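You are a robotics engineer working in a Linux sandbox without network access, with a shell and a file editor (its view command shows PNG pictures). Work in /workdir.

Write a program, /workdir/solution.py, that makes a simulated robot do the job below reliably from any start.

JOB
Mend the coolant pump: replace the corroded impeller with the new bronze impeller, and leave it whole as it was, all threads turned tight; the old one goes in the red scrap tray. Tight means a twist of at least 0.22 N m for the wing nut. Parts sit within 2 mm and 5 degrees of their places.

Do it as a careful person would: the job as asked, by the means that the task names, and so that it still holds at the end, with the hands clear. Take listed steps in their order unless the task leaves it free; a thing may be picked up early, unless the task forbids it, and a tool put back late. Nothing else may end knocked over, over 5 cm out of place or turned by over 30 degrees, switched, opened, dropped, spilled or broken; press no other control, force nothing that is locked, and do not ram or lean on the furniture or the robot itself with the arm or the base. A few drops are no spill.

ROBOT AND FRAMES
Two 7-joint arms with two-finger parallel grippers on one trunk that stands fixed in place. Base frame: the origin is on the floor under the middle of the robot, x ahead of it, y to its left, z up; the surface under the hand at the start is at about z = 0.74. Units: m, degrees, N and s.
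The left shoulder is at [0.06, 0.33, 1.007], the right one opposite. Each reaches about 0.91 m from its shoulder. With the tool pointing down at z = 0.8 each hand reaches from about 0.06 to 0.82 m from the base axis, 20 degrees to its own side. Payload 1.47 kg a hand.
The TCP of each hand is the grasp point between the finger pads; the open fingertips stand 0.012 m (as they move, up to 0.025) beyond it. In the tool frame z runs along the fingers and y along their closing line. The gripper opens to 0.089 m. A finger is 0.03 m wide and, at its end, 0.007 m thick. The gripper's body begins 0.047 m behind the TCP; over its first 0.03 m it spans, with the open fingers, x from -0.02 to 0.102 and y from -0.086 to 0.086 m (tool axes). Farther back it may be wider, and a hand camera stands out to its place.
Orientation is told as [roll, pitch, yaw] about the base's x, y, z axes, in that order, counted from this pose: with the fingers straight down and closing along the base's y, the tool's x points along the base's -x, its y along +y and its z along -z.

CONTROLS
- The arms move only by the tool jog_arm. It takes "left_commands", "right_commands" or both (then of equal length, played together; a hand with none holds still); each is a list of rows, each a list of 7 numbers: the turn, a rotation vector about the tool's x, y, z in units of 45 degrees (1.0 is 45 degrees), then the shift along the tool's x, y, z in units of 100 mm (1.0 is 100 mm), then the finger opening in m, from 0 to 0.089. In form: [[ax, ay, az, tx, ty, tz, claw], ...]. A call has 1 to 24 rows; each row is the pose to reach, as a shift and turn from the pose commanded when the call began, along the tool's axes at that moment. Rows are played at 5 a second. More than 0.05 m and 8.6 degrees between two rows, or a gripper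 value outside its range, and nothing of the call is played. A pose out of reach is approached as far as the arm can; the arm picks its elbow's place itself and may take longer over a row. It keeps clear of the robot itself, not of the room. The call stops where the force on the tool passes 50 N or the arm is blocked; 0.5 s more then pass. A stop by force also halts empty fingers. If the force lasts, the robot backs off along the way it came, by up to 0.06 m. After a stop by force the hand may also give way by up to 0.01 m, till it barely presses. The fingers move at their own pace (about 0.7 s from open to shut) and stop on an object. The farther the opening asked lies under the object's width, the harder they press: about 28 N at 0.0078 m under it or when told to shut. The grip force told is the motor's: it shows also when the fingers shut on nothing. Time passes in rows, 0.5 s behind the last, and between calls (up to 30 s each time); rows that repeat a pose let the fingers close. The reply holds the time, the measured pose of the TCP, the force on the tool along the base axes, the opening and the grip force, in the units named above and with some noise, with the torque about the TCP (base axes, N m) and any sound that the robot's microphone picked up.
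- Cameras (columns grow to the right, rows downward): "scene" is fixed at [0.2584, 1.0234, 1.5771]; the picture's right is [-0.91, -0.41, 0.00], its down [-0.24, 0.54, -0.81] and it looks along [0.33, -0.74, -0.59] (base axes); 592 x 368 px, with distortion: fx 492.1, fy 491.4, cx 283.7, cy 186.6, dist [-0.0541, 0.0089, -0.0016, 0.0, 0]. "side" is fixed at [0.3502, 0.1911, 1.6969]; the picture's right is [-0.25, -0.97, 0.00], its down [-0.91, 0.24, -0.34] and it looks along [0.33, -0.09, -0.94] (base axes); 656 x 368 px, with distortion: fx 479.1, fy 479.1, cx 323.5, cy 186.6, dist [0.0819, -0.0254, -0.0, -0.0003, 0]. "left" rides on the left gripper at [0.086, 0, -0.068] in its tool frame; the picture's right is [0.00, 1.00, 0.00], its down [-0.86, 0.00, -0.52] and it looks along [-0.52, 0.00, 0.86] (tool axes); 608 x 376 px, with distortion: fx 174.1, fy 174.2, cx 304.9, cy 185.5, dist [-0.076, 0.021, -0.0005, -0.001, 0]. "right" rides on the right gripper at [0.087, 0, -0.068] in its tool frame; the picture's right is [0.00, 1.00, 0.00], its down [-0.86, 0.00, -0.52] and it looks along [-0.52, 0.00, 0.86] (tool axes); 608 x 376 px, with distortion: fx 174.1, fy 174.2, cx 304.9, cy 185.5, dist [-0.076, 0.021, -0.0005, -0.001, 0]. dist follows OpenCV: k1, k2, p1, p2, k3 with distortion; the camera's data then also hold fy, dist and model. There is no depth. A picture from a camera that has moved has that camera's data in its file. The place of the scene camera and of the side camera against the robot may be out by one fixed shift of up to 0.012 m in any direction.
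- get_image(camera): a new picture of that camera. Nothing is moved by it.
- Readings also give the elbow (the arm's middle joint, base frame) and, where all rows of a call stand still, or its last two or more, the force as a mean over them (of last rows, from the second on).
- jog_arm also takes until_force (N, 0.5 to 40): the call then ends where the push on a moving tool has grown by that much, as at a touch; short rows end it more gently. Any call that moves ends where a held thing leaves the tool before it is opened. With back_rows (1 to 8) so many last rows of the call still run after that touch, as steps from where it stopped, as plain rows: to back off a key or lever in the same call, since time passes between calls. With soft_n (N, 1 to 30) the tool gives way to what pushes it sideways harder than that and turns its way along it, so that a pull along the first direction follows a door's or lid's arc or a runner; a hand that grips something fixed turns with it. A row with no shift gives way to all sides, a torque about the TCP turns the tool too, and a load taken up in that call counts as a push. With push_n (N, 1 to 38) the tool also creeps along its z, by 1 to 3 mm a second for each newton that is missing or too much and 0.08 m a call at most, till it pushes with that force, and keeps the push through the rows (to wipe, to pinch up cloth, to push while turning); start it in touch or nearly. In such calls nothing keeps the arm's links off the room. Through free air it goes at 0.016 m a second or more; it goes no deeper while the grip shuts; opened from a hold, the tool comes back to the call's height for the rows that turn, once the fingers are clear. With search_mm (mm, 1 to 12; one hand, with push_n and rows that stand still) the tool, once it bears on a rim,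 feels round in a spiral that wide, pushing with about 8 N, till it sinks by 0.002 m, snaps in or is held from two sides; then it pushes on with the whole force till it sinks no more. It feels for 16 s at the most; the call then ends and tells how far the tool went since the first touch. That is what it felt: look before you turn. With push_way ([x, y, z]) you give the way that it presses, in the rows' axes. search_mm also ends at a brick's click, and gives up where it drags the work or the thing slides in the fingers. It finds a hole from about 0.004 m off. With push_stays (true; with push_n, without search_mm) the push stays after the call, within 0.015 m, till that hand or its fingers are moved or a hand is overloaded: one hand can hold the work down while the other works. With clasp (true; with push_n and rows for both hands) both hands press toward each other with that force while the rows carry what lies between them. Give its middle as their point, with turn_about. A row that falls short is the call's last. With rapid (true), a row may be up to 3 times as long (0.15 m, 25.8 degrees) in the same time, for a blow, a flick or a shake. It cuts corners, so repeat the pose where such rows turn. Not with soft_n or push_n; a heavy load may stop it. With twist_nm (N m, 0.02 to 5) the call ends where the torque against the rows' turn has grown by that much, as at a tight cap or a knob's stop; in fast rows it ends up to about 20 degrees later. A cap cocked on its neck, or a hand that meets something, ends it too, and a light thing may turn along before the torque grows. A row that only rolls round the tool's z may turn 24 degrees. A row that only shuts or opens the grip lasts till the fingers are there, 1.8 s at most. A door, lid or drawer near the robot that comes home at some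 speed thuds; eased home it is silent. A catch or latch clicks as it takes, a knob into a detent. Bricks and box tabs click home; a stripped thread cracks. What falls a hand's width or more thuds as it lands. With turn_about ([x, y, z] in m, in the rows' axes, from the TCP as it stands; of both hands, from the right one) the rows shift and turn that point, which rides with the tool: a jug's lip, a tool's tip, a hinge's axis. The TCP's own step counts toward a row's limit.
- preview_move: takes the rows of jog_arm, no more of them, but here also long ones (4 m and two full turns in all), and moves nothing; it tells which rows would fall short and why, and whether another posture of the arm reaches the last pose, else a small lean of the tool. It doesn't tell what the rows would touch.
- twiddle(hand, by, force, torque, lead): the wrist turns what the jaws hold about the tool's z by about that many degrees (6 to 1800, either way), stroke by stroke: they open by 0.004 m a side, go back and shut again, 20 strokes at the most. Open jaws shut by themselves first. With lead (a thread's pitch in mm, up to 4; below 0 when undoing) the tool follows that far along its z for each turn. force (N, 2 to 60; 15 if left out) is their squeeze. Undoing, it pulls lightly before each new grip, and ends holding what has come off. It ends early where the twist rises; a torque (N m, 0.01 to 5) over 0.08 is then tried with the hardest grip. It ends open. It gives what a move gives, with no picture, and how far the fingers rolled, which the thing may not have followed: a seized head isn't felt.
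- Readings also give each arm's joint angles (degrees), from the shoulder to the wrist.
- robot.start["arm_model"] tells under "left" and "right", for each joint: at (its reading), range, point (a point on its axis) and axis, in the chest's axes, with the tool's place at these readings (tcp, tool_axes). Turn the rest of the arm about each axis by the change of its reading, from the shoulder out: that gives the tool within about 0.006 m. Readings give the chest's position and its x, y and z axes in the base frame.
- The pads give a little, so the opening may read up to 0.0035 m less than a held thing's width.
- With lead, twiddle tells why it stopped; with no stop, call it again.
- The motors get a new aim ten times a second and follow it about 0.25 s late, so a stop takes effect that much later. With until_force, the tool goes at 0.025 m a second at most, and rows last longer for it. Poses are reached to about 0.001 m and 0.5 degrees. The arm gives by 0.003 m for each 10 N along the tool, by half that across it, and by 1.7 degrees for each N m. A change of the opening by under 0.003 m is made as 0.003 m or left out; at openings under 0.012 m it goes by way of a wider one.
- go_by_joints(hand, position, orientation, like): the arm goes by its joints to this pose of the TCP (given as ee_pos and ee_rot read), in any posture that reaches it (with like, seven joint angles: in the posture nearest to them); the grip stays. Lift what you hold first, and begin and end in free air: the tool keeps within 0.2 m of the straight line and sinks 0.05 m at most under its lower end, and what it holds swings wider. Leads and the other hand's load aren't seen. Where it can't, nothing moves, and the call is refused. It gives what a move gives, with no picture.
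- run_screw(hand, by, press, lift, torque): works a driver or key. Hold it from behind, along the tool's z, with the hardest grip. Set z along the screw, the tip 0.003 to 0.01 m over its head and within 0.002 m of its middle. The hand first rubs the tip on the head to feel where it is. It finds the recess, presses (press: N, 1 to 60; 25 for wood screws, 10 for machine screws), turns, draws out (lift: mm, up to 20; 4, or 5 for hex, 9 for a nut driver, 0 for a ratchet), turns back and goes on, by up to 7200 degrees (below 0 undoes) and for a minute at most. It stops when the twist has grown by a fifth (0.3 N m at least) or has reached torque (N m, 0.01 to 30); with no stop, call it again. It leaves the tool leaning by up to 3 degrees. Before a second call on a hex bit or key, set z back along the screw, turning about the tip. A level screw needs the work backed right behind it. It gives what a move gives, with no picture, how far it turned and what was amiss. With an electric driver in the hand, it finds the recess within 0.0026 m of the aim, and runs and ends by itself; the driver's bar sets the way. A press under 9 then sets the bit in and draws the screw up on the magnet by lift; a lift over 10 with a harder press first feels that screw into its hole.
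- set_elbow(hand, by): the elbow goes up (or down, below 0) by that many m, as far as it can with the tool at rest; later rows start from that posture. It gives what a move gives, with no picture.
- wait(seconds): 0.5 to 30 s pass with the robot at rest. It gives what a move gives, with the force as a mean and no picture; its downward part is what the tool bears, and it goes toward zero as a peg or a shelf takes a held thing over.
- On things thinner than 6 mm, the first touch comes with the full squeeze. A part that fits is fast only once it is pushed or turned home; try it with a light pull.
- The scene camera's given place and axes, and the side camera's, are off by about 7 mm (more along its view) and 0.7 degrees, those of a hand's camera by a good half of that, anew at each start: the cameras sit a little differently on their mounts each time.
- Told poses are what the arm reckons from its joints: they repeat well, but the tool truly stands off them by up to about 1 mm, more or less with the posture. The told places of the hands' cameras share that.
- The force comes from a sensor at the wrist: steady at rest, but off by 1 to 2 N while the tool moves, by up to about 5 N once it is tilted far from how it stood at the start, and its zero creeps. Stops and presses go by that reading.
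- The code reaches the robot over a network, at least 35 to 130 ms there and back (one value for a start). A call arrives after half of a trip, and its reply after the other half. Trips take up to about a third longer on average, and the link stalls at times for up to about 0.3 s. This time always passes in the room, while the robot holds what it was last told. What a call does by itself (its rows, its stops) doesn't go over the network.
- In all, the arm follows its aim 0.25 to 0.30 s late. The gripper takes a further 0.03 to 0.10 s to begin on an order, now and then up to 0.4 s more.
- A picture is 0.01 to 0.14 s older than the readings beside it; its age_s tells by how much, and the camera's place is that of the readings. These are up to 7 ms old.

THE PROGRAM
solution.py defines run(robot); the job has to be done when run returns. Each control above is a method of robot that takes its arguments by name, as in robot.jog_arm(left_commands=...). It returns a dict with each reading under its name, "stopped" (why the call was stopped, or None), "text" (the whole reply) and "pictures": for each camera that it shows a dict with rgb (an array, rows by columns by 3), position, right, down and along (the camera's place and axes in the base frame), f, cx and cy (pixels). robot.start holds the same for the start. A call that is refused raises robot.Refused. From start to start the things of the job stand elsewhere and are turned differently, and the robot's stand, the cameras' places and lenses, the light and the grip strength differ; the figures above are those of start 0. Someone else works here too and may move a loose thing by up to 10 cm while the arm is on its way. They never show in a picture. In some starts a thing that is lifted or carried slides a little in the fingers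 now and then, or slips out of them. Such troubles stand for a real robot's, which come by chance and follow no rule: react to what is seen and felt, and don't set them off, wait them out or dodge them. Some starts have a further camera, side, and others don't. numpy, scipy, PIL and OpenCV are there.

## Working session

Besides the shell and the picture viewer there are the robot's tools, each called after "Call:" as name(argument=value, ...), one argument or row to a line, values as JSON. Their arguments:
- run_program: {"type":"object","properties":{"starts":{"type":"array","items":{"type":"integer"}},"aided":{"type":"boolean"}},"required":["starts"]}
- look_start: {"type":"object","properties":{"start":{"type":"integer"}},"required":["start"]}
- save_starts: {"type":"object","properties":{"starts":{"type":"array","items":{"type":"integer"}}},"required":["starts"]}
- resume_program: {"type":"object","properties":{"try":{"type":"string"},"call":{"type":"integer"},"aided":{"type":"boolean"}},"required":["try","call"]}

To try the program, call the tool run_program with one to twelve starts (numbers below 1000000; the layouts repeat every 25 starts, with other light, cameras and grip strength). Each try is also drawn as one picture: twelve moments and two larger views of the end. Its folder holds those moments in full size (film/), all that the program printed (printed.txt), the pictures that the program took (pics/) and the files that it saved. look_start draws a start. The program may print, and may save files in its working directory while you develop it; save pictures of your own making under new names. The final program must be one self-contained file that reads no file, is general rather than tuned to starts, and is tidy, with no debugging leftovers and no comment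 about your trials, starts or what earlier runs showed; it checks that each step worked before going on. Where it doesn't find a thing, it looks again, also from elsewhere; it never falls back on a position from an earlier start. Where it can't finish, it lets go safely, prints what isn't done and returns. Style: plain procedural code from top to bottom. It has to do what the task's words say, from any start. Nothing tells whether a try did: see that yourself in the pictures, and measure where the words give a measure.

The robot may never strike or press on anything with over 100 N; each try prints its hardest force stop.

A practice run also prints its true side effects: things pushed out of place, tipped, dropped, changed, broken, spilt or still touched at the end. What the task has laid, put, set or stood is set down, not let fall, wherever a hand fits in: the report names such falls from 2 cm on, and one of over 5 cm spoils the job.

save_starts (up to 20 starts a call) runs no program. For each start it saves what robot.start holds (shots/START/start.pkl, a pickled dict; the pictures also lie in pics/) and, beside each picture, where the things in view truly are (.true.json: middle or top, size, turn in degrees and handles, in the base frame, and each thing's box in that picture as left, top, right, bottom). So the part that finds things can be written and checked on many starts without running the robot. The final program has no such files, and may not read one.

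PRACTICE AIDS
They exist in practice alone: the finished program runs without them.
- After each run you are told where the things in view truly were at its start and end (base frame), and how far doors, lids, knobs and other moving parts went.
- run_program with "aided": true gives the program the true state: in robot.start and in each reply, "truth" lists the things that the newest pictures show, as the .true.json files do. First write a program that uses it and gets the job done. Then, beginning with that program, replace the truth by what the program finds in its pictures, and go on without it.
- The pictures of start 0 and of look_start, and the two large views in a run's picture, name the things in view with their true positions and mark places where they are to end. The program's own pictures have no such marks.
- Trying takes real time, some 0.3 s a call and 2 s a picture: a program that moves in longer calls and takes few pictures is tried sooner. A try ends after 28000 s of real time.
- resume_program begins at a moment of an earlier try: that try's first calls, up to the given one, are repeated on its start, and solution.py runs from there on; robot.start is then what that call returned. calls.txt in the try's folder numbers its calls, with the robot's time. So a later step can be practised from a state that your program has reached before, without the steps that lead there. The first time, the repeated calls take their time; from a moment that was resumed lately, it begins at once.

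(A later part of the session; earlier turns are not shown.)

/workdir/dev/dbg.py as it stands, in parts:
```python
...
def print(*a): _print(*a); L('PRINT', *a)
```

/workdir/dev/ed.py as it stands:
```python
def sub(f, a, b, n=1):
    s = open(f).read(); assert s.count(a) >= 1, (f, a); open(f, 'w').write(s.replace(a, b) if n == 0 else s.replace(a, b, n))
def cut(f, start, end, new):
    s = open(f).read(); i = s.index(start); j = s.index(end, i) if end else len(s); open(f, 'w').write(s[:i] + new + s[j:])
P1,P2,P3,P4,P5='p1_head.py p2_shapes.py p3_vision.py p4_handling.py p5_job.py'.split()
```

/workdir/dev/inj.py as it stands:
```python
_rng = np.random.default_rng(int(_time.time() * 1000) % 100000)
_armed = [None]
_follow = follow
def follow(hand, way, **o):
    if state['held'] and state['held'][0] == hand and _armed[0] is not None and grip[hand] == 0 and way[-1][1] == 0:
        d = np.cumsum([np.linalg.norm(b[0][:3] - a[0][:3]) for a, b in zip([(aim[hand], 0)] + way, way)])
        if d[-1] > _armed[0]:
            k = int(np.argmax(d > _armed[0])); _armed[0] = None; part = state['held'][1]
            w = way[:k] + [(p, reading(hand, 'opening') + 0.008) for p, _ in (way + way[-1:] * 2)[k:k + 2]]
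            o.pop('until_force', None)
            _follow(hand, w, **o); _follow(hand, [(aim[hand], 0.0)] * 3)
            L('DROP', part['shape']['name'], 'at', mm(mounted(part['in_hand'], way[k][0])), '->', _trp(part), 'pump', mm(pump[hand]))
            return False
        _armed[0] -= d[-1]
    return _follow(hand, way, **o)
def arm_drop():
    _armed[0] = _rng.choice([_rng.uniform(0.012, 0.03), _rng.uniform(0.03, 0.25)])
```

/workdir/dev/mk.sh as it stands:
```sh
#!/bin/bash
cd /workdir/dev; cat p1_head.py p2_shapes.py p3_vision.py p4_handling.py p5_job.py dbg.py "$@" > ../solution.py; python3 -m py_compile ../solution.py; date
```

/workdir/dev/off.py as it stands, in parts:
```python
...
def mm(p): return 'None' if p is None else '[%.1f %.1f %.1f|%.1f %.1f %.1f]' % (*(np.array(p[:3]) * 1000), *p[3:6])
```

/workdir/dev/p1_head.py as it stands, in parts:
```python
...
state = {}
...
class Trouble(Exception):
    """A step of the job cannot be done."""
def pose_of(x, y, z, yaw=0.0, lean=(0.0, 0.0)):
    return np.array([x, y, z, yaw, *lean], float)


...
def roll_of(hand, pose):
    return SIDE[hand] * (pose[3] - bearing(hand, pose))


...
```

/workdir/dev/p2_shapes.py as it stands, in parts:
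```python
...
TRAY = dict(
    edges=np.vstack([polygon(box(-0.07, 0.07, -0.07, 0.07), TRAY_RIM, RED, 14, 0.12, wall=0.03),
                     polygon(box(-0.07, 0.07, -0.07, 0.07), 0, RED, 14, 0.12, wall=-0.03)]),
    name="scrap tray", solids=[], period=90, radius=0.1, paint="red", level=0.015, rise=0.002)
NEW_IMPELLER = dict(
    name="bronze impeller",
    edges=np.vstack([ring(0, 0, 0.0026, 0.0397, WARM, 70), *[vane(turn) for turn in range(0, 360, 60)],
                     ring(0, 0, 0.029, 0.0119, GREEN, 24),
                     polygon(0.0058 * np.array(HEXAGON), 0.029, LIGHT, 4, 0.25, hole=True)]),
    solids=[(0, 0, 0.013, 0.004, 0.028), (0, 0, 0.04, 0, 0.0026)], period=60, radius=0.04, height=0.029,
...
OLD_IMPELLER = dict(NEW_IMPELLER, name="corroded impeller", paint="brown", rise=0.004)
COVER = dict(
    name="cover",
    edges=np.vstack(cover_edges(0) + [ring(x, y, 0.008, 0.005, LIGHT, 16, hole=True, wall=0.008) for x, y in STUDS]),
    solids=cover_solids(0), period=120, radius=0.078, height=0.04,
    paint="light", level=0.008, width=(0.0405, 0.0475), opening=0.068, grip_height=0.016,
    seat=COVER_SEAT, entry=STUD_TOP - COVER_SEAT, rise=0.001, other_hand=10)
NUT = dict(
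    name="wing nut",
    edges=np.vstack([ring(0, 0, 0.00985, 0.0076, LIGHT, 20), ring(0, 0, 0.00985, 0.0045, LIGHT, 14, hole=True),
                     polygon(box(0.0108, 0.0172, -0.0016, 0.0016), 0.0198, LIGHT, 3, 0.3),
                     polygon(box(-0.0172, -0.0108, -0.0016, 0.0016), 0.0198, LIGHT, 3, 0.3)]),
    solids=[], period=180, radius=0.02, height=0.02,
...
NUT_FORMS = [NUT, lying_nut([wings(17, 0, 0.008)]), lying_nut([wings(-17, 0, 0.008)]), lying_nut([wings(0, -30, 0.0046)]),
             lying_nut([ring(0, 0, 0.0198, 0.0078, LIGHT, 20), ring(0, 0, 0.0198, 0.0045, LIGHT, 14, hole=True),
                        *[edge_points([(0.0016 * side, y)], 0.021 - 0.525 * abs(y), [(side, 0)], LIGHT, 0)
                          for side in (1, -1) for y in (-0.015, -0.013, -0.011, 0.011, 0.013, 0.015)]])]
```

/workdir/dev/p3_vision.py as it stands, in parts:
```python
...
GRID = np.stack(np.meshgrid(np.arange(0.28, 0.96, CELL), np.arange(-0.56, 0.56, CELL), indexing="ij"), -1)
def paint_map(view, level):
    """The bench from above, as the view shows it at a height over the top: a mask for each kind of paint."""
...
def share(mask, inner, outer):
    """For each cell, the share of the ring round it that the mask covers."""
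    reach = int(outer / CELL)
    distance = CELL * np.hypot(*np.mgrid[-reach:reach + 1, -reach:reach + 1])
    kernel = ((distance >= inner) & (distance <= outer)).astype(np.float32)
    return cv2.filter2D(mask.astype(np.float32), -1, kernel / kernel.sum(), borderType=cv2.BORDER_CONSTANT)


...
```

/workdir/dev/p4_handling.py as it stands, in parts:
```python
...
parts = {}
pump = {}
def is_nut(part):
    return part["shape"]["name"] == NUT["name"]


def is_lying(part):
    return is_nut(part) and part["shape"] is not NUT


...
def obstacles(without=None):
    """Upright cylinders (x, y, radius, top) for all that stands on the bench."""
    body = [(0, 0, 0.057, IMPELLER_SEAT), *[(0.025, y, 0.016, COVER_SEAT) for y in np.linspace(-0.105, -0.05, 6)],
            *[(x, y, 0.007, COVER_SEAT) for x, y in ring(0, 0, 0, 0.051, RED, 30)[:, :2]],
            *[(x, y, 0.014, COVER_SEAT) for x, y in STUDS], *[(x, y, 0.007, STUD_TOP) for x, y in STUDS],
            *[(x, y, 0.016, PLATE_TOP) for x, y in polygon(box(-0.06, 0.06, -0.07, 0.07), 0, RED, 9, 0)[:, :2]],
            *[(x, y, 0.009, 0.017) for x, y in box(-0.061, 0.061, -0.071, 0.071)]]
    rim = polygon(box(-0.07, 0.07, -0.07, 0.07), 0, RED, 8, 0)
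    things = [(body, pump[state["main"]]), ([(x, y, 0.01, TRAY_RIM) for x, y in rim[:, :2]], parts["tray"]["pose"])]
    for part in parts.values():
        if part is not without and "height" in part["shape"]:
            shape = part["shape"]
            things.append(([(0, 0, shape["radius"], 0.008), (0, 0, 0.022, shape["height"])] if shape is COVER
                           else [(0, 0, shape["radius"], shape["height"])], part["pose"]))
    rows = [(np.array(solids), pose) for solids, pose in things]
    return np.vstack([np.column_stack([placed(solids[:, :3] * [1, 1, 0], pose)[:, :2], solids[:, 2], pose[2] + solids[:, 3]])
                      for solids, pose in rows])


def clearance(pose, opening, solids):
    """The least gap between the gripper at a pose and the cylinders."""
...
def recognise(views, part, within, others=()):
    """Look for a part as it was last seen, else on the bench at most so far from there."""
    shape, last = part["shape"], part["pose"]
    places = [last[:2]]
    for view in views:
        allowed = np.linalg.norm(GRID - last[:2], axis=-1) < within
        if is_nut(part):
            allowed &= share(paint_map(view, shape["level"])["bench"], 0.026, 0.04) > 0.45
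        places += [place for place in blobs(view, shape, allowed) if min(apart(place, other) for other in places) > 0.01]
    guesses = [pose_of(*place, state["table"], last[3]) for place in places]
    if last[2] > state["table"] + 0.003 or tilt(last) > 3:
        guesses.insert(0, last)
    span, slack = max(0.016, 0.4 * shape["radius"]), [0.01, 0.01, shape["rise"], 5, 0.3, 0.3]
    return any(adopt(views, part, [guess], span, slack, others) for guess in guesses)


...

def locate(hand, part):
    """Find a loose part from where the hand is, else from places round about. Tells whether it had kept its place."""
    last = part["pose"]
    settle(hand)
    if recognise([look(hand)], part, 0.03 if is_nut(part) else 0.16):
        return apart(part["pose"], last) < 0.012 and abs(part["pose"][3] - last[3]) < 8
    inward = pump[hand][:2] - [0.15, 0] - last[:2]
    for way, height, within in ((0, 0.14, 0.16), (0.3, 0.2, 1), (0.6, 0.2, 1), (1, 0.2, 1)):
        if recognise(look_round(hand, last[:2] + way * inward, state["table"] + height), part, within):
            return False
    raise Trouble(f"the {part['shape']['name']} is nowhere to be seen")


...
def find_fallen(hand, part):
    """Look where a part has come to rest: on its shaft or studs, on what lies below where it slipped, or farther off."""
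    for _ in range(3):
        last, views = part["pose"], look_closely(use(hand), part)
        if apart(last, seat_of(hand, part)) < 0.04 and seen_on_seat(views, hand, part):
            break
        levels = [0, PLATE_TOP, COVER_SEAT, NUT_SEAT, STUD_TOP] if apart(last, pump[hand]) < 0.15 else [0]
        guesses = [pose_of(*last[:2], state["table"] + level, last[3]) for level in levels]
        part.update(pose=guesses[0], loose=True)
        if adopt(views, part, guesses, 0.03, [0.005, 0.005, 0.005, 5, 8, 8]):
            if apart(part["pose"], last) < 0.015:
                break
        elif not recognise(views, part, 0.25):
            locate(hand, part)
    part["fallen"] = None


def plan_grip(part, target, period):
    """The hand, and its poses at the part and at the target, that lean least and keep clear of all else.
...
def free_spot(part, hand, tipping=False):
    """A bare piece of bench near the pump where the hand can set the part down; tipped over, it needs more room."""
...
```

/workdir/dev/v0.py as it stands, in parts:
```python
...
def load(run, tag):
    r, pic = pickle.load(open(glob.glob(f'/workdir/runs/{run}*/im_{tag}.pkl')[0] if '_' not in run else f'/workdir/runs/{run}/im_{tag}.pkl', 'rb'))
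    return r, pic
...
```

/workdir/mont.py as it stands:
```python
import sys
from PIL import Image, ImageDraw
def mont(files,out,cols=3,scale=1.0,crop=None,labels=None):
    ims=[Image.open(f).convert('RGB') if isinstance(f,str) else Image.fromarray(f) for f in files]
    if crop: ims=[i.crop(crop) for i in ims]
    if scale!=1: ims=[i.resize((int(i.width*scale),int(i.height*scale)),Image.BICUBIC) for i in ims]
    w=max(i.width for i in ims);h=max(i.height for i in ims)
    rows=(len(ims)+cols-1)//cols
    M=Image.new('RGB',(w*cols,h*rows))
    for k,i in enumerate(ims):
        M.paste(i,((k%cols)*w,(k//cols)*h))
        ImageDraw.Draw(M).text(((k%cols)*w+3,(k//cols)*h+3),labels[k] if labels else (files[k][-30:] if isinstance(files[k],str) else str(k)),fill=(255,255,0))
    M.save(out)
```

Call:
run_program(
  starts=[0,1,2,3,4,5,6,7],
  aided=true,
)

```text
start 0: the program ran to its end; ended at 911 s after 440 calls; force stops 0; side effects: none; picture: runs/027_start0/film.png
truly, at the start (base frame, m): bronze impeller middle [0.712, 0.372, 0.754], turned -107.0 degrees; pump cover middle [0.671, 0.13, 0.824], turned -90.0 degrees; wing nut middle [0.726, 0.13, 0.822], turned -90.0 degrees; wing nut middle [0.627, 0.187, 0.822], turned -90.0 degrees; wing nut middle [0.627, 0.073, 0.822], turned -90.0 degrees; corroded impeller middle [0.66, 0.13, 0.797], turned -90.0 degrees; scrap top [0.677, -0.083, 0.744], turned -102.0 degrees
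truly, at the end (base frame, m): bronze impeller middle [0.712, 0.372, 0.754], turned -107.0 degrees; pump cover middle [0.672, 0.13, 0.824], turned -90.0 degrees; wing nut middle [0.726, 0.13, 0.822], turned -90.0 degrees; wing nut middle [0.493, 0.021, 0.75], turned 86.0 degrees; wing nut middle [0.627, 0.073, 0.822], turned -90.0 degrees; corroded impeller middle [0.66, 0.13, 0.797], turned -90.0 degrees; scrap top [0.677, -0.083, 0.744], turned -102.0 degrees; red scrap tray middle [0.677, -0.083, 0.755], turned -102.0 degrees
a wing nut does not stand yet; trying again
a wing nut does not stand yet; trying again
the wing nut slipped out of the fingers; trying again

start 1: the program ran to its end; ended at 1028 s after 536 calls; force stops 0; side effects: none; picture: runs/027_start1/film.png
truly, at the start (base frame, m): bronze impeller middle [0.637, 0.302, 0.754], turned -11.0 degrees; pump cover middle [0.671, 0.13, 0.824], turned -90.0 degrees; wing nut middle [0.726, 0.13, 0.822], turned -90.0 degrees; wing nut middle [0.627, 0.187, 0.822], turned -90.0 degrees; wing nut middle [0.627, 0.073, 0.822], turned -90.0 degrees; corroded impeller middle [0.66, 0.13, 0.797], turned -90.0 degrees; scrap top [0.589, -0.033, 0.744], turned -83.0 degrees; red scrap tray middle [0.589, -0.033, 0.755], turned -83.0 degrees
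truly, at the end (base frame, m): bronze impeller middle [0.637, 0.302, 0.754], turned -11.0 degrees; pump cover middle [0.672, 0.13, 0.824], turned -90.0 degrees; wing nut middle [0.726, 0.13, 0.822], turned -90.0 degrees; wing nut middle [0.556, 0.418, 0.75], turned 100.0 degrees; wing nut middle [0.627, 0.073, 0.822], turned -90.0 degrees; corroded impeller middle [0.66, 0.13, 0.797], turned -90.0 degrees; scrap top [0.589, -0.033, 0.744], turned -83.0 degrees; leaflet middle [0.891, 0.12, 0.873], turned -89.0 degrees
a wing nut does not stand yet; trying again
the fingers met something beside the wing nut; trying again
a wing nut does not stand yet; trying again
a wing nut does not stand yet; trying again
the wing nut slipped out of the fingers; trying again
the fingers met something beside the wing nut; trying again
a wing nut does not stand yet; trying again

start 2: the program ran to its end; ended at 997 s after 524 calls; force stops 0; side effects: none; picture: runs/027_start2/film.png
truly, at the start (base frame, m): bronze impeller middle [0.612, 0.16, 0.754], turned -44.0 degrees; pump cover middle [0.622, -0.02, 0.824], turned -90.0 degrees; wing nut middle [0.676, -0.02, 0.822], turned -90.0 degrees; wing nut middle [0.577, 0.037, 0.822], turned -90.0 degrees; wing nut middle [0.577, -0.077, 0.822], turned -90.0 degrees; corroded impeller middle [0.61, -0.02, 0.797], turned -90.0 degrees; scrap top [0.71, -0.244, 0.744], turned -96.0 degrees; red scrap tray middle [0.71, -0.244, 0.755], turned -96.0 degrees
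truly, at the end (base frame, m): bronze impeller middle [0.612, 0.16, 0.754], turned -44.0 degrees; pump cover middle [0.622, -0.02, 0.824], turned -90.0 degrees; wing nut middle [0.676, -0.02, 0.822], turned -90.0 degrees; wing nut middle [0.425, 0.076, 0.75], turned -60.0 degrees; wing nut middle [0.577, -0.077, 0.822], turned -90.0 degrees; corroded impeller middle [0.61, -0.02, 0.797], turned -90.0 degrees; scrap top [0.71, -0.244, 0.744], turned -96.0 degrees; red scrap tray middle [0.71, -0.244, 0.755], turned -96.0 degrees
a wing nut does not stand yet; trying again
a wing nut does not stand yet; trying again
a wing nut does not stand yet; trying again

start 3: the program ran to its end; ended at 658 s after 307 calls; force stops 0; side effects: none; picture: runs/027_start3/film.png
truly, at the start (base frame, m): bronze impeller middle [0.527, 0.133, 0.754], turned -95.0 degrees; pump cover middle [0.672, -0.07, 0.824], turned -90.0 degrees; wing nut middle [0.726, -0.07, 0.822], turned -90.0 degrees; wing nut middle [0.627, -0.013, 0.822], turned -90.0 degrees; wing nut middle [0.627, -0.127, 0.822], turned -90.0 degrees; corroded impeller middle [0.66, -0.07, 0.797], turned -90.0 degrees; scrap top [0.688, -0.251, 0.744], turned -95.0 degrees
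truly, at the end (base frame, m): bronze impeller middle [0.527, 0.133, 0.754], turned -95.0 degrees; pump cover middle [0.672, -0.07, 0.824], turned -90.0 degrees; wing nut middle [0.726, -0.07, 0.822], turned -90.0 degrees; wing nut middle [0.597, -0.025, 0.756], turned 175.0 degrees; wing nut middle [0.627, -0.127, 0.822], turned -90.0 degrees; corroded impeller middle [0.66, -0.07, 0.797], turned -90.0 degrees; scrap top [0.688, -0.251, 0.744], turned -95.0 degrees; red scrap tray middle [0.688, -0.251, 0.755], turned -95.0 degrees; leaflet middle [0.923, -0.077, 0.873], turned -100.0 degrees

start 4: the program ran to its end; ended at 1377 s after 791 calls; force stops 0; side effects: none; picture: runs/027_start4/film.png
truly, at the start (base frame, m): bronze impeller middle [0.737, -0.015, 0.754], turned -109.0 degrees; pump cover middle [0.622, -0.07, 0.824], turned -90.0 degrees; wing nut middle [0.676, -0.07, 0.822], turned -90.0 degrees; wing nut middle [0.577, -0.013, 0.822], turned -90.0 degrees; wing nut middle [0.577, -0.127, 0.822], turned -90.0 degrees; corroded impeller middle [0.61, -0.07, 0.797], turned -90.0 degrees; scrap top [0.638, -0.288, 0.744], turned -114.0 degrees; red scrap tray middle [0.638, -0.288, 0.755], turned -114.0 degrees
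truly, at the end (base frame, m): bronze impeller middle [0.737, -0.015, 0.754], turned -109.0 degrees; pump cover middle [0.622, -0.07, 0.824], turned -90.0 degrees; wing nut middle [0.676, -0.07, 0.822], turned -90.0 degrees; wing nut middle [0.434, 0.035, 0.75], turned -29.0 degrees; wing nut middle [0.577, -0.127, 0.822], turned -90.0 degrees; corroded impeller middle [0.61, -0.07, 0.797], turned -90.0 degrees; scrap top [0.638, -0.288, 0.744], turned -114.0 degrees; red scrap tray middle [0.638, -0.288, 0.755], turned -114.0 degrees
a wing nut does not stand yet; trying again
a wing nut does not stand yet; trying again
the fingers met something beside the wing nut; trying again
the fingers met something beside the wing nut; trying again
the fingers met something beside the wing nut; trying again
the fingers met something beside the wing nut; trying again
the fingers met something beside the wing nut; trying again
the fingers met something beside the wing nut; trying again
the fingers met something beside the wing nut; trying again
the fingers met something beside the wing nut; trying again
the fingers met something beside the wing nut; trying again
a wing nut does not stand yet; trying again

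start 5: the program ran to its end; ended at 299 s after 140 calls; force stops 0; side effects: none; picture: runs/027_start5/film.png
truly, at the start (base frame, m): bronze impeller middle [0.706, 0.14, 0.754], turned -150.0 degrees; pump cover middle [0.672, -0.02, 0.824], turned -90.0 degrees; wing nut middle [0.726, -0.02, 0.822], turned -90.0 degrees; wing nut middle [0.627, 0.037, 0.822], turned -90.0 degrees; wing nut middle [0.627, -0.077, 0.822], turned -90.0 degrees; corroded impeller middle [0.66, -0.02, 0.797], turned -90.0 degrees; scrap top [0.681, -0.258, 0.744], turned -78.0 degrees
truly, at the end (base frame, m): bronze impeller middle [0.706, 0.14, 0.754], turned -150.0 degrees; pump cover middle [0.672, -0.02, 0.824], turned -90.0 degrees; wing nut middle [0.726, -0.02, 0.822], turned -90.0 degrees; wing nut middle [0.581, -0.041, 0.754], turned -146.0 degrees; wing nut middle [0.627, -0.077, 0.822], turned -90.0 degrees; corroded impeller middle [0.66, -0.02, 0.797], turned -90.0 degrees; scrap top [0.681, -0.258, 0.744], turned -78.0 degrees; red scrap tray middle [0.681, -0.258, 0.755], turned -78.0 degrees; leaflet middle [0.989, -0.078, 0.873], turned -92.0 degrees

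start 6: the program ran to its end; ended at 1701 s after 720 calls; force stops 0; side effects: none; picture: runs/027_start6/film.png
truly, at the start (base frame, m): bronze impeller middle [0.725, -0.04, 0.754], turned -110.0 degrees; pump cover middle [0.622, -0.02, 0.824], turned -90.0 degrees; wing nut middle [0.676, -0.02, 0.822], turned -90.0 degrees; wing nut middle [0.577, 0.037, 0.822], turned -90.0 degrees; wing nut middle [0.577, -0.077, 0.822], turned -90.0 degrees; corroded impeller middle [0.61, -0.02, 0.797], turned -90.0 degrees; scrap top [0.612, -0.251, 0.744], turned -101.0 degrees; red scrap tray middle [0.612, -0.251, 0.755], turned -101.0 degrees
truly, at the end (base frame, m): bronze impeller middle [0.725, -0.04, 0.754], turned -110.0 degrees; pump cover middle [0.622, -0.02, 0.824], turned -90.0 degrees; wing nut middle [0.676, -0.02, 0.822], turned -90.0 degrees; wing nut middle [0.538, -0.051, 0.753], turned -157.0 degrees; wing nut middle [0.577, -0.077, 0.822], turned -90.0 degrees; corroded impeller middle [0.61, -0.02, 0.797], turned -90.0 degrees; scrap top [0.612, -0.251, 0.744], turned -101.0 degrees; red scrap tray middle [0.612, -0.251, 0.755], turned -101.0 degrees
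the grip missed the wing nut; trying again
the grip missed the wing nut; trying again
the fingers met something beside the wing nut; trying again
the grip missed the wing nut; trying again

start 7: the program ran to its end; ended at 918 s after 456 calls; force stops 0; side effects: none; picture: runs/027_start7/film.png
truly, at the start (base frame, m): bronze impeller middle [0.68, 0.21, 0.754], turned -72.0 degrees; pump cover middle [0.621, 0.08, 0.824], turned -90.0 degrees; wing nut middle [0.676, 0.08, 0.822], turned -90.0 degrees; wing nut middle [0.577, 0.137, 0.822], turned -90.0 degrees; wing nut middle [0.577, 0.023, 0.822], turned -90.0 degrees; corroded impeller middle [0.61, 0.08, 0.797], turned -90.0 degrees; scrap top [0.607, -0.238, 0.744], turned -67.0 degrees; red scrap tray middle [0.607, -0.238, 0.755], turned -67.0 degrees
truly, at the end (base frame, m): bronze impeller middle [0.68, 0.21, 0.754], turned -72.0 degrees; pump cover middle [0.621, 0.08, 0.824], turned -90.0 degrees; wing nut middle [0.676, 0.08, 0.822], turned -90.0 degrees; wing nut middle [0.537, 0.176, 0.75], turned 162.0 degrees; wing nut middle [0.577, 0.023, 0.822], turned -90.0 degrees; corroded impeller middle [0.61, 0.08, 0.797], turned -90.0 degrees; scrap top [0.607, -0.238, 0.744], turned -67.0 degrees; leaflet middle [0.874, 0.015, 0.873], turned -96.0 degrees; red scrap tray middle [0.607, -0.238, 0.755], turned -67.0 degrees
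the fingers met something beside the wing nut; trying again
a wing nut does not stand yet; trying again
a wing nut does not stand yet; trying again
a wing nut does not stand yet; trying again
a wing nut does not stand yet; trying again
```

```bash
cd /workdir/runs; for s in 0 1 2 3 4 5 6 7; do echo "== $s toppled $(grep -c TOPPLED 027_start$s/log.txt) stood $(grep -c STOOD 027_start$s/log.txt) $(grep TROUBLE 027_start$s/log.txt | cut -c1-150)"; done; grep -h RECOVER 027*/log.txt | cut -c1-45 | awk '{print $4,$5}' | sort | uniq -c | sort -rn | head -20;  for s in 3 5 6; do echo == $s; tac 027_start$s/log.txt | awk '{print} /TOPPLED/{exit}' | tac | grep -E "TOPPLED|STANDING|STOOD|TROUBLE|FOUND|PRINT|fingers 0.000|plan" | cut -c1-170 | sed 's/np.float64//g; s/wing nut//; s/ T \[[^]]*\]//' | head -24; done
```

```text
== 0 toppled 5 stood 3 
== 1 toppled 4 stood 3 
== 2 toppled 7 stood 3 
== 3 toppled 4 stood 0  658.4 #307 TROUBLE the wing nut cannot be gripped where it lies [([0.597, -0.025, 0.756], 175.0, 90)]
== 4 toppled 8 stood 4 
== 5 toppled 2 stood 0  298.8 #140 TROUBLE the wing nut cannot be gripped where it lies [([0.581, -0.041, 0.754], -146.0, 165)]
== 6 toppled 3 stood 0 1701.1 #720 TROUBLE the wing nut is nowhere to be seen [([0.538, -0.051, 0.753], -157.0, 136)]
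== 7 toppled 4 stood 2 
      9 [0.0795, 0.0541]
      3 [0.0799, 0.0]
      3 [0.0797, 0.0797]
      2 [0.0804, 0.03]
      2 [0.03, 0.08]
      1 [0.0804, 0.0804]
      1 [0.0804, 0.0796]
      1 [0.08, 0.03]
      1 [0.08, 0.0301]
      1 [0.0799, 0.054]
      1 [0.0799, 0.0457]
      1 [0.0799, 0.03]
      1 [0.0797, 0.0301]
      1 [0.0796, 0.03]
      1 [0.0795, 0.08]
      1 [0.0795, 0.0795]
      1 [0.054, 0.03]
      1 [0.0536, 0.03]
      1 [0.0535, 0.03]
      1 [0.0301, 0.0803]
== 3
 360.0 #174 TOPPLED
 658.4 #307   FOUND  [906.8 -456.3 739.5|3191.1 0.0 0.0] True [([0.726, -0.07, 0.822], -90.0, 0)]
 658.4 #307 STANDING [906.8 -456.3 739.5|3191.1 0.0 0.0] [2] [([0.597, -0.025, 0.756], 175.0, 90)]
 658.4 #307   plan  [906.8 -456.3 739.5|3191.1 0.0 0.0] None cpu 0.2
 658.4 #307 TROUBLE the  cannot be gripped where it lies [([0.597, -0.025, 0.756], 175.0, 90)]
== 5
 234.0 #108 TOPPLED
 298.8 #140   FOUND  [581.3 -38.8 743.1|2286.5 0.0 0.0] True [([0.581, -0.041, 0.754], -146.0, 165)]
 298.8 #140 STANDING [581.3 -38.8 743.1|2286.5 0.0 0.0] [4] [([0.581, -0.041, 0.754], -146.0, 165)]
 298.8 #140   plan  [581.3 -38.8 743.1|2286.5 0.0 0.0] None cpu 1.1
 298.8 #140 TROUBLE the  cannot be gripped where it lies [([0.581, -0.041, 0.754], -146.0, 165)]
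== 6
 339.2 #171 TOPPLED
 567.8 #267   FOUND  [586.2 -139.7 740.1|2162.6 0.0 0.0] True [([0.577, -0.077, 0.822], -90.0, 0)]
 567.8 #267 STANDING [586.2 -139.7 740.1|2162.6 0.0 0.0] [4] [([0.538, -0.051, 0.753], -157.0, 136)]
 567.8 #267   plan  [586.2 -139.7 740.1|2162.6 0.0 0.0] ('right', '[586.2 -139.7 737.6|-300.1 -1.7 1.0]', '[460.0 -96.0 737.6|-0.1 0.0 2.0]') cpu 0.4
 590.7 #273   fingers 0.000 r [586.4 -139.0 739.8|-300.0 -1.5 1.2] F [-1.5, -0.4, 5.9] o 0.0 22.3
 590.7 #273 PRINT the grip missed the ; trying again
 945.1 #407   FOUND  [853.6 -396.6 740.1|1974.5 0.0 0.0] True [([0.676, -0.02, 0.822], -90.0, 0)]
 945.1 #407 STANDING [853.6 -396.6 740.1|1974.5 0.0 0.0] [1] [([0.538, -0.051, 0.753], -157.0, 136)]
 945.1 #407   plan  [853.6 -396.6 740.1|1974.5 0.0 0.0] ('right', '[853.6 -396.6 742.2|-184.8 -1.7 -19.9]', '[460.0 -96.0 742.2|-4.8 1.7 19.9]') cpu 0.2
 957.9 #413   fingers 0.000 r [853.9 -396.4 744.6|-184.9 -1.9 -19.7] F [-1.3, 0.4, 3.0] o 0.0 22.4
 957.9 #413 PRINT the grip missed the ; trying again
1222.0 #520   FOUND  [871.5 -378.3 740.1|1900.0 0.0 0.0] True [([0.676, -0.02, 0.822], -90.0, 0)]
1222.0 #520 STANDING [871.5 -378.3 740.1|1900.0 0.0 0.0] [2] [([0.538, -0.051, 0.753], -157.0, 136)]
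1222.0 #520   plan  [871.5 -378.3 740.1|1900.0 0.0 0.0] ('right', '[871.5 -378.3 743.2|-193.4 -5.6 -23.3]', '[460.0 -96.0 743.2|-3.4 1.4 24.0]') cpu 0.3
1235.8 #525 PRINT the fingers met something beside the ; trying again
1565.8 #660   FOUND  [485.0 129.6 740.1|1755.0 0.0 0.0] True [([0.538, -0.051, 0.753], -157.0, 136)]
1565.8 #660 STANDING [485.0 129.6 740.1|1755.0 0.0 0.0] [1] [([0.538, -0.051, 0.753], -157.0, 136)]
1565.8 #660   plan  [485.0 129.6 740.1|1755.0 0.0 0.0] ('right', '[485.0 129.6 737.1|-45.0 0.0 0.0]', '[460.0 -96.0 737.1|-5.0 0.0 0.0]') cpu 0.1
1589.3 #666   fingers 0.000 r [484.8 130.0 739.5|-45.2 0.0 0.0] F [-2.1, -1.6, 5.7] o 0.0 23.3
1589.3 #666 PRINT the grip missed the ; trying again
1701.1 #720 TROUBLE the  is nowhere to be seen [([0.538, -0.051, 0.753], -157.0, 136)]
```

```bash
cd /workdir/dev; cat > /tmp/v.py <<'E'
import sys; sys.path.insert(0,'/workdir/dev')
from off import *
f=sorted(glob.glob('/workdir/runs/027_start5/st_*.pkl'),key=lambda f:int(f.split('_')[-1][:-4]))[-1]
d=pickle.load(open(f,'rb')); shapes = {s['name']: s for s in (NUT, COVER, OLD_IMPELLER, NEW_IMPELLER, TRAY)}
parts.update({k: dict(p, shape=shapes[p['shape']]) for k, p in d['parts'].items()}); pump.update(d['pump']); state.update(d['state'])
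n=parts[1]; n.update(shape=NUT_FORMS[4],pose=pose_of(.5813,-.0388,.7431,2286.5))
print(mm(pump['right']), mm(free_spot(n,state['main'])), state['main'])
S=obstacles(n); S=S[S[:,3]>n['pose'][2]+0.003]
for yaw in (-20,-10,0,10,20,-180,-170,170):
    print(yaw,[round(1000*clearance(pose_of(.5813,-.0388,.7401+0.015*abs(np.sin(np.radians(p))),yaw,(p*np.sin(np.radians(yaw)),-p*np.cos(np.radians(yaw)))),0.054,S),1) for p in (-24,-12,0,12,24)], roll_of('right',pose_of(.5813,-.0388,.74,yaw)))
print(plan_grip(n,free_spot(n,state['main']),10))
E
python3 /tmp/v.py
```

```text
[659.2 -20.2 739.0|-0.0 -0.0 -0.0] [496.0 -60.0 739.0|2286.5 0.0 0.0] right
-20 [np.float64(-34.3), np.float64(-31.8), np.float64(-25.9), np.float64(-25.0), np.float64(-24.1)] 49.187878033938816
-10 [np.float64(-30.4), np.float64(-24.0), np.float64(-19.4), np.float64(-19.1), np.float64(-18.1)] 39.187878033938816
0 [np.float64(-20.1), np.float64(-15.5), np.float64(-14.5), np.float64(-14.2), np.float64(-13.2)] 29.187878033938812
10 [np.float64(-10.5), np.float64(-13.5), np.float64(-9.3), np.float64(-9.0), np.float64(-8.1)] 19.187878033938812
20 [np.float64(-19.2), np.float64(-13.8), np.float64(-15.8), np.float64(-10.7), np.float64(-9.7)] 9.187878033938812
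-180 [np.float64(-13.2), np.float64(-14.2), np.float64(-16.5), np.float64(-19.2), np.float64(-35.1)] 209.1878780339388
-170 [np.float64(-8.1), np.float64(-10.9), np.float64(-13.1), np.float64(-19.2), np.float64(-35.1)] 199.1878780339388
170 [np.float64(-18.1), np.float64(-19.1), np.float64(-19.4), np.float64(-24.0), np.float64(-35.1)] -140.8121219660612
None
```

```bash
cd /workdir/dev; cat >> /tmp/v.py <<'E'
for k,p in parts.items(): print(k,mm(p['pose']))
P=pose_of(.5813,-.0388,.7462,0,(0,-24))
g=[(round(1000*clearance(P,0.054,S[i:i+1]),1),S[i]) for i in range(len(S))]
for a in sorted(g,key=lambda a:a[0])[:4]: print(a)
E
python3 /tmp/v.py | tail -12
```

```text
None
0 [725.1 -20.3 810.5|-89.7 -0.2 -0.9]
1 [581.3 -38.8 743.1|2286.5 0.0 0.0]
2 [626.3 -76.9 811.1|-89.6 0.2 -0.1]
cover [659.2 -20.2 803.0|-0.0 0.0 0.0]
old [659.2 -20.2 782.0|-0.0 0.0 0.0]
tray [678.8 -263.5 739.0|11.7 0.3 0.2]
new [704.8 138.5 739.0|1.0 -0.0 0.0]
(np.float64(-13.2), array([ 0.6592, -0.0202,  0.078 ,  0.811 ]))
(np.float64(2.0), array([ 0.5992, -0.0027,  0.016 ,  0.747 ]))
(np.float64(2.0), array([ 0.5992, -0.0727,  0.016 ,  0.747 ]))
(np.float64(3.8), array([ 0.5992, -0.0202,  0.016 ,  0.747 ]))
```

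```bash
cd /workdir/dev; python3 - <<'E'
exec(open('ed.py').read())
cut(P4, '''    for part in parts.values():
        if part is not without''', '''    rows = [(np''', '''    for part in parts.values():
        shape = part["shape"]
        if part is not without and shape is not TRAY:
            things.append((np.delete(shape["solids"], 3, 1) if shape is COVER else [(0, 0, shape["radius"], shape["height"])],
                           part["pose"]))
''')
sub(P4, '''            allowed &= share(paint_map(view, shape["level"])["bench"], 0.026, 0.04) > 0.45
''', '''            allowed &= share(paint_map(view, shape["level"])["bench"], 0.026, 0.04) > 0.45
            allowed &= np.linalg.norm(GRID - view["position"][:2], axis=-1) < 0.25
''')
sub(P4, '''    for _ in range(3):
        last, views = part["pose"], look_closely''', '''    for _ in range(4):
        last, views = part["pose"], look_closely''')
sub(P4, '''            locate(hand, part)
    part["fallen"] = None''', '''            locate(hand, part)
    else:
        raise Trouble(f"the {part['shape']['name']} cannot be made out")
    part["fallen"] = None''')
E
python3 /tmp/v.py | tail -12 | head -1
cat > e19.py <<'E'
# full job with drops injected at random picks
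_pick = pick_up
_left = [4]
def pick_up(part, target, period):
    _armed[0] = None
    if _left[0] and _rng.random() < (0.15 if is_nut(part) else 0.55) and not is_lying(part):
        _left[0] -= 1; arm_drop()
    return _pick(part, target, period)
E
./mk.sh inj.py e19.py
```

```text
('right', array([   0.5813,   -0.0388,    0.7457, -180.8121,   -0.3118,  -21.9978]), array([ 0.512 , -0.008 ,  0.7416, -0.8121,  0.3118, 21.9978]))
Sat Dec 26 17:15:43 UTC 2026
```

Call:
run_program(
  starts=[8,9,11,13,18,19,20,23,0,1,2,3],
  aided=true,
)

```text
start 8: the program ran to its end; ended at 569 s after 257 calls; force stops 0; side effects: none; picture: runs/028_start8/film.png
truly, at the start (base frame, m): bronze impeller middle [0.423, 0.23, 0.754], turned 29.0 degrees; pump cover middle [0.621, 0.08, 0.824], turned -90.0 degrees; wing nut middle [0.676, 0.08, 0.822], turned -90.0 degrees; wing nut middle [0.577, 0.137, 0.822], turned -90.0 degrees; wing nut middle [0.577, 0.023, 0.822], turned -90.0 degrees; corroded impeller middle [0.61, 0.08, 0.797], turned -90.0 degrees; scrap top [0.64, -0.2, 0.744], turned -81.0 degrees; red scrap tray middle [0.64, -0.2, 0.755], turned -81.0 degrees
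truly, at the end (base frame, m): bronze impeller middle [0.423, 0.23, 0.754], turned 29.0 degrees; pump cover middle [0.455, -0.148, 0.76], turned -110.0 degrees; wing nut middle [0.464, 0.055, 0.75], turned -179.0 degrees; wing nut middle [0.472, 0.135, 0.75], turned -168.0 degrees; wing nut middle [0.484, -0.028, 0.75], turned 170.0 degrees; corroded impeller middle [0.626, 0.0, 0.817], turned -90.0 degrees; scrap top [0.64, -0.2, 0.744], turned -81.0 degrees
the wing nut slipped out of the fingers; trying again
the corroded impeller slipped out of the fingers; trying again
Stopped because the corroded impeller is nowhere to be seen. Not done: put the corroded impeller in the scrap tray; fit the bronze impeller; put the cover back; screw the wing nuts on; tighten the wing nuts

start 9: the program ran to its end; ended at 943 s after 455 calls; force stops 0; side effects: none; picture: runs/028_start9/film.png
truly, at the start (base frame, m): bronze impeller middle [0.59, 0.204, 0.754], turned -75.0 degrees; pump cover middle [0.621, 0.03, 0.824], turned -90.0 degrees; wing nut middle [0.676, 0.03, 0.822], turned -90.0 degrees; wing nut middle [0.577, 0.087, 0.822], turned -90.0 degrees; wing nut middle [0.577, -0.027, 0.822], turned -90.0 degrees; corroded impeller middle [0.61, 0.03, 0.797], turned -90.0 degrees; scrap top [0.651, -0.287, 0.744], turned -79.0 degrees; red scrap tray middle [0.651, -0.287, 0.755], turned -79.0 degrees
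truly, at the end (base frame, m): bronze impeller middle [0.61, 0.03, 0.797], turned -90.0 degrees; pump cover middle [0.622, 0.03, 0.824], turned -90.0 degrees; wing nut middle [0.676, 0.03, 0.822], turned 154.0 degrees; wing nut middle [0.577, 0.087, 0.822], turned 71.0 degrees; wing nut middle [0.577, -0.027, 0.822], turned 169.0 degrees; corroded impeller middle [0.651, -0.288, 0.758], turned -99.0 degrees; scrap top [0.651, -0.287, 0.744], turned -79.0 degrees
The pump is mended.

start 11: the program ran to its end; ended at 993 s after 497 calls; force stops 0; side effects: none; picture: runs/028_start11/film.png
truly, at the start (base frame, m): bronze impeller middle [0.71, 0.232, 0.754], turned 53.0 degrees; pump cover middle [0.621, 0.08, 0.824], turned -90.0 degrees; wing nut middle [0.676, 0.08, 0.822], turned -90.0 degrees; wing nut middle [0.577, 0.137, 0.822], turned -90.0 degrees; wing nut middle [0.577, 0.023, 0.822], turned -90.0 degrees; corroded impeller middle [0.61, 0.08, 0.797], turned -90.0 degrees; scrap top [0.534, -0.203, 0.744], turned -105.0 degrees; red scrap tray middle [0.534, -0.203, 0.755], turned -105.0 degrees
truly, at the end (base frame, m): bronze impeller middle [0.61, 0.08, 0.797], turned 30.0 degrees; pump cover middle [0.621, 0.08, 0.824], turned -90.0 degrees; wing nut middle [0.676, 0.08, 0.822], turned 156.0 degrees; wing nut middle [0.577, 0.137, 0.822], turned 78.0 degrees; wing nut middle [0.577, 0.023, 0.822], turned 173.0 degrees; corroded impeller middle [0.54, -0.205, 0.758], turned -126.0 degrees; scrap top [0.534, -0.203, 0.744], turned -105.0 degrees; red scrap tray middle [0.534, -0.203, 0.755], turned -105.0 degrees
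the cover does not come off; trying again
the wing nut slipped out of the fingers; trying again
The pump is mended.

start 13: the program ran to its end; ended at 580 s after 283 calls; force stops 0; side effects: none; picture: runs/028_start13/film.png
truly, at the start (base frame, m): bronze impeller middle [0.63, 0.234, 0.754], turned 111.0 degrees; pump cover middle [0.621, 0.03, 0.824], turned -90.0 degrees; wing nut middle [0.676, 0.03, 0.822], turned -90.0 degrees; wing nut middle [0.577, 0.087, 0.822], turned -90.0 degrees; wing nut middle [0.577, -0.027, 0.822], turned -90.0 degrees; corroded impeller middle [0.61, 0.03, 0.797], turned -90.0 degrees; scrap top [0.508, -0.192, 0.744], turned -84.0 degrees; red scrap tray middle [0.508, -0.192, 0.755], turned -84.0 degrees
truly, at the end (base frame, m): bronze impeller middle [0.63, 0.234, 0.754], turned 111.0 degrees; pump cover middle [0.583, 0.096, 0.817], turned -91.0 degrees; wing nut middle [0.464, 0.052, 0.75], turned -173.0 degrees; wing nut middle [0.464, -0.028, 0.75], turned -175.0 degrees; wing nut middle [0.48, 0.131, 0.75], turned -169.0 degrees; corroded impeller middle [0.61, 0.03, 0.797], turned -90.0 degrees; scrap top [0.508, -0.192, 0.744], turned -84.0 degrees; red scrap tray middle [0.508, -0.192, 0.755], turned -84.0 degrees
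the cover slipped out of the fingers; trying again
the cover slipped out of the fingers; trying again
Stopped because the cover is nowhere to be seen. Not done: lift the cover off; put the corroded impeller in the scrap tray; fit the bronze impeller; put the cover back; screw the wing nuts on; tighten the wing nuts

start 18: the program ran to its end; ended at 539 s after 192 calls; force stops 0; side effects: none; picture: runs/028_start18/film.png
truly, at the start (base frame, m): bronze impeller middle [0.516, 0.033, 0.754], turned 150.0 degrees; pump cover middle [0.672, -0.07, 0.824], turned -90.0 degrees; wing nut middle [0.726, -0.07, 0.822], turned -90.0 degrees; wing nut middle [0.627, -0.013, 0.822], turned -90.0 degrees; wing nut middle [0.627, -0.127, 0.822], turned -90.0 degrees; corroded impeller middle [0.66, -0.07, 0.797], turned -90.0 degrees; scrap top [0.683, -0.389, 0.744], turned -76.0 degrees; red scrap tray middle [0.683, -0.389, 0.755], turned -76.0 degrees
truly, at the end (base frame, m): bronze impeller middle [0.516, 0.033, 0.754], turned 150.0 degrees; pump cover middle [0.672, -0.07, 0.824], turned -90.0 degrees; wing nut middle [0.513, -0.08, 0.75], turned 175.0 degrees; wing nut middle [0.521, -0.161, 0.75], turned 171.0 degrees; wing nut middle [0.627, -0.127, 0.829], turned 167.0 degrees; corroded impeller middle [0.66, -0.07, 0.797], turned -90.0 degrees; scrap top [0.683, -0.389, 0.744], turned -76.0 degrees
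the wing nut slipped out of the fingers; trying again
Stopped because the wing nut is nowhere to be seen. Not done: take the wing nuts off; lift the cover off; put the corroded impeller in the scrap tray; fit the bronze impeller; put the cover back; screw the wing nuts on; tighten the wing nuts

start 19: the program ran to its end; ended at 930 s after 478 calls; force stops 0; side effects: none; picture: runs/028_start19/film.png
truly, at the start (base frame, m): bronze impeller middle [0.62, 0.199, 0.754], turned -10.0 degrees; pump cover middle [0.621, 0.03, 0.824], turned -90.0 degrees; wing nut middle [0.676, 0.03, 0.822], turned -90.0 degrees; wing nut middle [0.577, 0.087, 0.822], turned -90.0 degrees; wing nut middle [0.577, -0.027, 0.822], turned -90.0 degrees; corroded impeller middle [0.61, 0.03, 0.797], turned -90.0 degrees; scrap top [0.647, -0.266, 0.744], turned -100.0 degrees
truly, at the end (base frame, m): bronze impeller middle [0.61, 0.03, 0.797], turned -30.0 degrees; pump cover middle [0.622, 0.03, 0.824], turned -90.0 degrees; wing nut middle [0.676, 0.03, 0.822], turned 144.0 degrees; wing nut middle [0.577, 0.087, 0.822], turned 72.0 degrees; wing nut middle [0.577, -0.027, 0.822], turned 173.0 degrees; corroded impeller middle [0.649, -0.267, 0.758], turned -89.0 degrees; scrap top [0.647, -0.266, 0.744], turned -100.0 degrees
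the wing nut slipped out of the fingers; trying again
The pump is mended.

start 20: the program ran to its end; ended at 1197 s after 645 calls; force stops 0; side effects: none; picture: runs/028_start20/film.png
truly, at the start (base frame, m): bronze impeller middle [0.431, 0.208, 0.754], turned -109.0 degrees; pump cover middle [0.621, 0.08, 0.824], turned -90.0 degrees; wing nut middle [0.676, 0.08, 0.822], turned -90.0 degrees; wing nut middle [0.577, 0.137, 0.822], turned -90.0 degrees; wing nut middle [0.577, 0.023, 0.822], turned -90.0 degrees; corroded impeller middle [0.61, 0.08, 0.797], turned -90.0 degrees; scrap top [0.672, -0.222, 0.744], turned -92.0 degrees
truly, at the end (base frame, m): bronze impeller middle [0.61, 0.081, 0.797], turned -90.0 degrees; pump cover middle [0.622, 0.08, 0.824], turned -90.0 degrees; wing nut middle [0.676, 0.08, 0.822], turned 150.0 degrees; wing nut middle [0.577, 0.137, 0.822], turned -115.0 degrees; wing nut middle [0.577, 0.023, 0.822], turned 169.0 degrees; corroded impeller middle [0.671, -0.222, 0.758], turned -92.0 degrees; scrap top [0.672, -0.222, 0.744], turned -92.0 degrees
the wing nut slipped out of the fingers; trying again
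a wing nut turns too hard; trying again
the wing nut slipped out of the fingers; trying again
the wing nut slipped out of the fingers; trying again
the wing nut slipped out of the fingers; trying again
the wing nut slipped out of the fingers; trying again
the wing nut slipped out of the fingers; trying again
The pump is mended.

start 23: the program ran to its end; ended at 335 s after 114 calls; force stops 0; side effects: none; picture: runs/028_start23/film.png
truly, at the start (base frame, m): bronze impeller middle [0.508, 0.199, 0.754], turned -121.0 degrees; pump cover middle [0.621, 0.08, 0.824], turned -90.0 degrees; wing nut middle [0.676, 0.08, 0.822], turned -90.0 degrees; wing nut middle [0.577, 0.137, 0.822], turned -90.0 degrees; wing nut middle [0.577, 0.023, 0.822], turned -90.0 degrees; corroded impeller middle [0.61, 0.08, 0.797], turned -90.0 degrees; scrap top [0.696, -0.2, 0.744], turned -71.0 degrees
truly, at the end (base frame, m): bronze impeller middle [0.508, 0.199, 0.754], turned -121.0 degrees; pump cover middle [0.621, 0.08, 0.824], turned -90.0 degrees; wing nut middle [0.641, 0.093, 0.819], turned -36.0 degrees; wing nut middle [0.577, 0.137, 0.822], turned -90.0 degrees; wing nut middle [0.577, 0.023, 0.822], turned -90.0 degrees; corroded impeller middle [0.61, 0.08, 0.797], turned -90.0 degrees; scrap top [0.696, -0.2, 0.744], turned -71.0 degrees
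the wing nut slipped out of the fingers; trying again
Stopped because the wing nut is nowhere to be seen. Not done: take the wing nuts off; lift the cover off; put the corroded impeller in the scrap tray; fit the bronze impeller; put the cover back; screw the wing nuts on; tighten the wing nuts

start 0: the program ran to its end; ended at 937 s after 454 calls; force stops 0; side effects: none; picture: runs/028_start0/film.png
truly, at the start (base frame, m): bronze impeller middle [0.712, 0.372, 0.754], turned -107.0 degrees; pump cover middle [0.671, 0.13, 0.824], turned -90.0 degrees; wing nut middle [0.726, 0.13, 0.822], turned -90.0 degrees; wing nut middle [0.627, 0.187, 0.822], turned -90.0 degrees; wing nut middle [0.627, 0.073, 0.822], turned -90.0 degrees; corroded impeller middle [0.66, 0.13, 0.797], turned -90.0 degrees; scrap top [0.677, -0.083, 0.744], turned -102.0 degrees
truly, at the end (base frame, m): bronze impeller middle [0.66, 0.13, 0.797], turned -149.0 degrees; pump cover middle [0.672, 0.13, 0.824], turned -90.0 degrees; wing nut middle [0.726, 0.13, 0.822], turned 162.0 degrees; wing nut middle [0.627, 0.187, 0.822], turned 88.0 degrees; wing nut middle [0.627, 0.073, 0.822], turned 174.0 degrees; corroded impeller middle [0.678, -0.084, 0.758], turned 28.0 degrees; scrap top [0.677, -0.083, 0.744], turned -102.0 degrees
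The pump is mended.

start 1: the program ran to its end; ended at 482 s after 211 calls; force stops 0; side effects: none; picture: runs/028_start1/film.png
truly, at the start (base frame, m): bronze impeller middle [0.637, 0.302, 0.754], turned -11.0 degrees; pump cover middle [0.671, 0.13, 0.824], turned -90.0 degrees; wing nut middle [0.726, 0.13, 0.822], turned -90.0 degrees; wing nut middle [0.627, 0.187, 0.822], turned -90.0 degrees; wing nut middle [0.627, 0.073, 0.822], turned -90.0 degrees; corroded impeller middle [0.66, 0.13, 0.797], turned -90.0 degrees; scrap top [0.589, -0.033, 0.744], turned -83.0 degrees; red scrap tray middle [0.589, -0.033, 0.755], turned -83.0 degrees
truly, at the end (base frame, m): bronze impeller middle [0.637, 0.302, 0.754], turned -11.0 degrees; pump cover middle [0.635, 0.198, 0.816], turned -85.0 degrees; wing nut middle [0.516, 0.163, 0.75], turned -162.0 degrees; wing nut middle [0.54, 0.246, 0.75], turned -156.0 degrees; wing nut middle [0.479, 0.091, 0.75], turned -170.0 degrees; corroded impeller middle [0.66, 0.13, 0.797], turned -90.0 degrees; scrap top [0.589, -0.033, 0.744], turned -83.0 degrees
the cover slipped out of the fingers; trying again
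Stopped because the cover is nowhere to be seen. Not done: lift the cover off; put the corroded impeller in the scrap tray; fit the bronze impeller; put the cover back; screw the wing nuts on; tighten the wing nuts

start 2: the program ran to its end; ended at 486 s after 231 calls; force stops 0; side effects: pm worn was dropped, not set down; picture: runs/028_start2/film.png
truly, at the start (base frame, m): bronze impeller middle [0.612, 0.16, 0.754], turned -44.0 degrees; pump cover middle [0.622, -0.02, 0.824], turned -90.0 degrees; wing nut middle [0.676, -0.02, 0.822], turned -90.0 degrees; wing nut middle [0.577, 0.037, 0.822], turned -90.0 degrees; wing nut middle [0.577, -0.077, 0.822], turned -90.0 degrees; corroded impeller middle [0.61, -0.02, 0.797], turned -90.0 degrees; scrap top [0.71, -0.244, 0.744], turned -96.0 degrees; red scrap tray middle [0.71, -0.244, 0.755], turned -96.0 degrees
truly, at the end (base frame, m): bronze impeller middle [0.612, 0.16, 0.754], turned -44.0 degrees; pump cover middle [0.52, -0.224, 0.76], turned -110.0 degrees; wing nut middle [0.462, -0.02, 0.75], turned -174.0 degrees; wing nut middle [0.473, 0.06, 0.75], turned -171.0 degrees; wing nut middle [0.474, -0.1, 0.75], turned 179.0 degrees; corroded impeller middle [0.7, -0.112, 0.763], turned -132.0 degrees; scrap top [0.711, -0.247, 0.744], turned -96.0 degrees
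the corroded impeller slipped out of the fingers; trying again
Stopped because the corroded impeller is nowhere to be seen. Not done: put the corroded impeller in the scrap tray; fit the bronze impeller; put the cover back; screw the wing nuts on; tighten the wing nuts

start 3: the program ran to its end; ended at 490 s after 230 calls; force stops 0; side effects: none; picture: runs/028_start3/film.png
truly, at the start (base frame, m): bronze impeller middle [0.527, 0.133, 0.754], turned -95.0 degrees; pump cover middle [0.672, -0.07, 0.824], turned -90.0 degrees; wing nut middle [0.726, -0.07, 0.822], turned -90.0 degrees; wing nut middle [0.627, -0.013, 0.822], turned -90.0 degrees; wing nut middle [0.627, -0.127, 0.822], turned -90.0 degrees; corroded impeller middle [0.66, -0.07, 0.797], turned -90.0 degrees; scrap top [0.688, -0.251, 0.744], turned -95.0 degrees
truly, at the end (base frame, m): bronze impeller middle [0.527, 0.133, 0.754], turned -95.0 degrees; pump cover middle [0.503, -0.307, 0.76], turned -110.0 degrees; wing nut middle [0.515, -0.035, 0.75], turned -176.0 degrees; wing nut middle [0.515, -0.116, 0.75], turned 172.0 degrees; wing nut middle [0.543, -0.193, 0.75], turned 143.0 degrees; corroded impeller middle [0.601, -0.192, 0.758], turned -63.0 degrees; scrap top [0.689, -0.256, 0.744], turned -93.0 degrees
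the corroded impeller slipped out of the fingers; trying again
Stopped because the corroded impeller is nowhere to be seen. Not done: put the corroded impeller in the scrap tray; fit the bronze impeller; put the cover back; screw the wing nuts on; tighten the wing nuts
```

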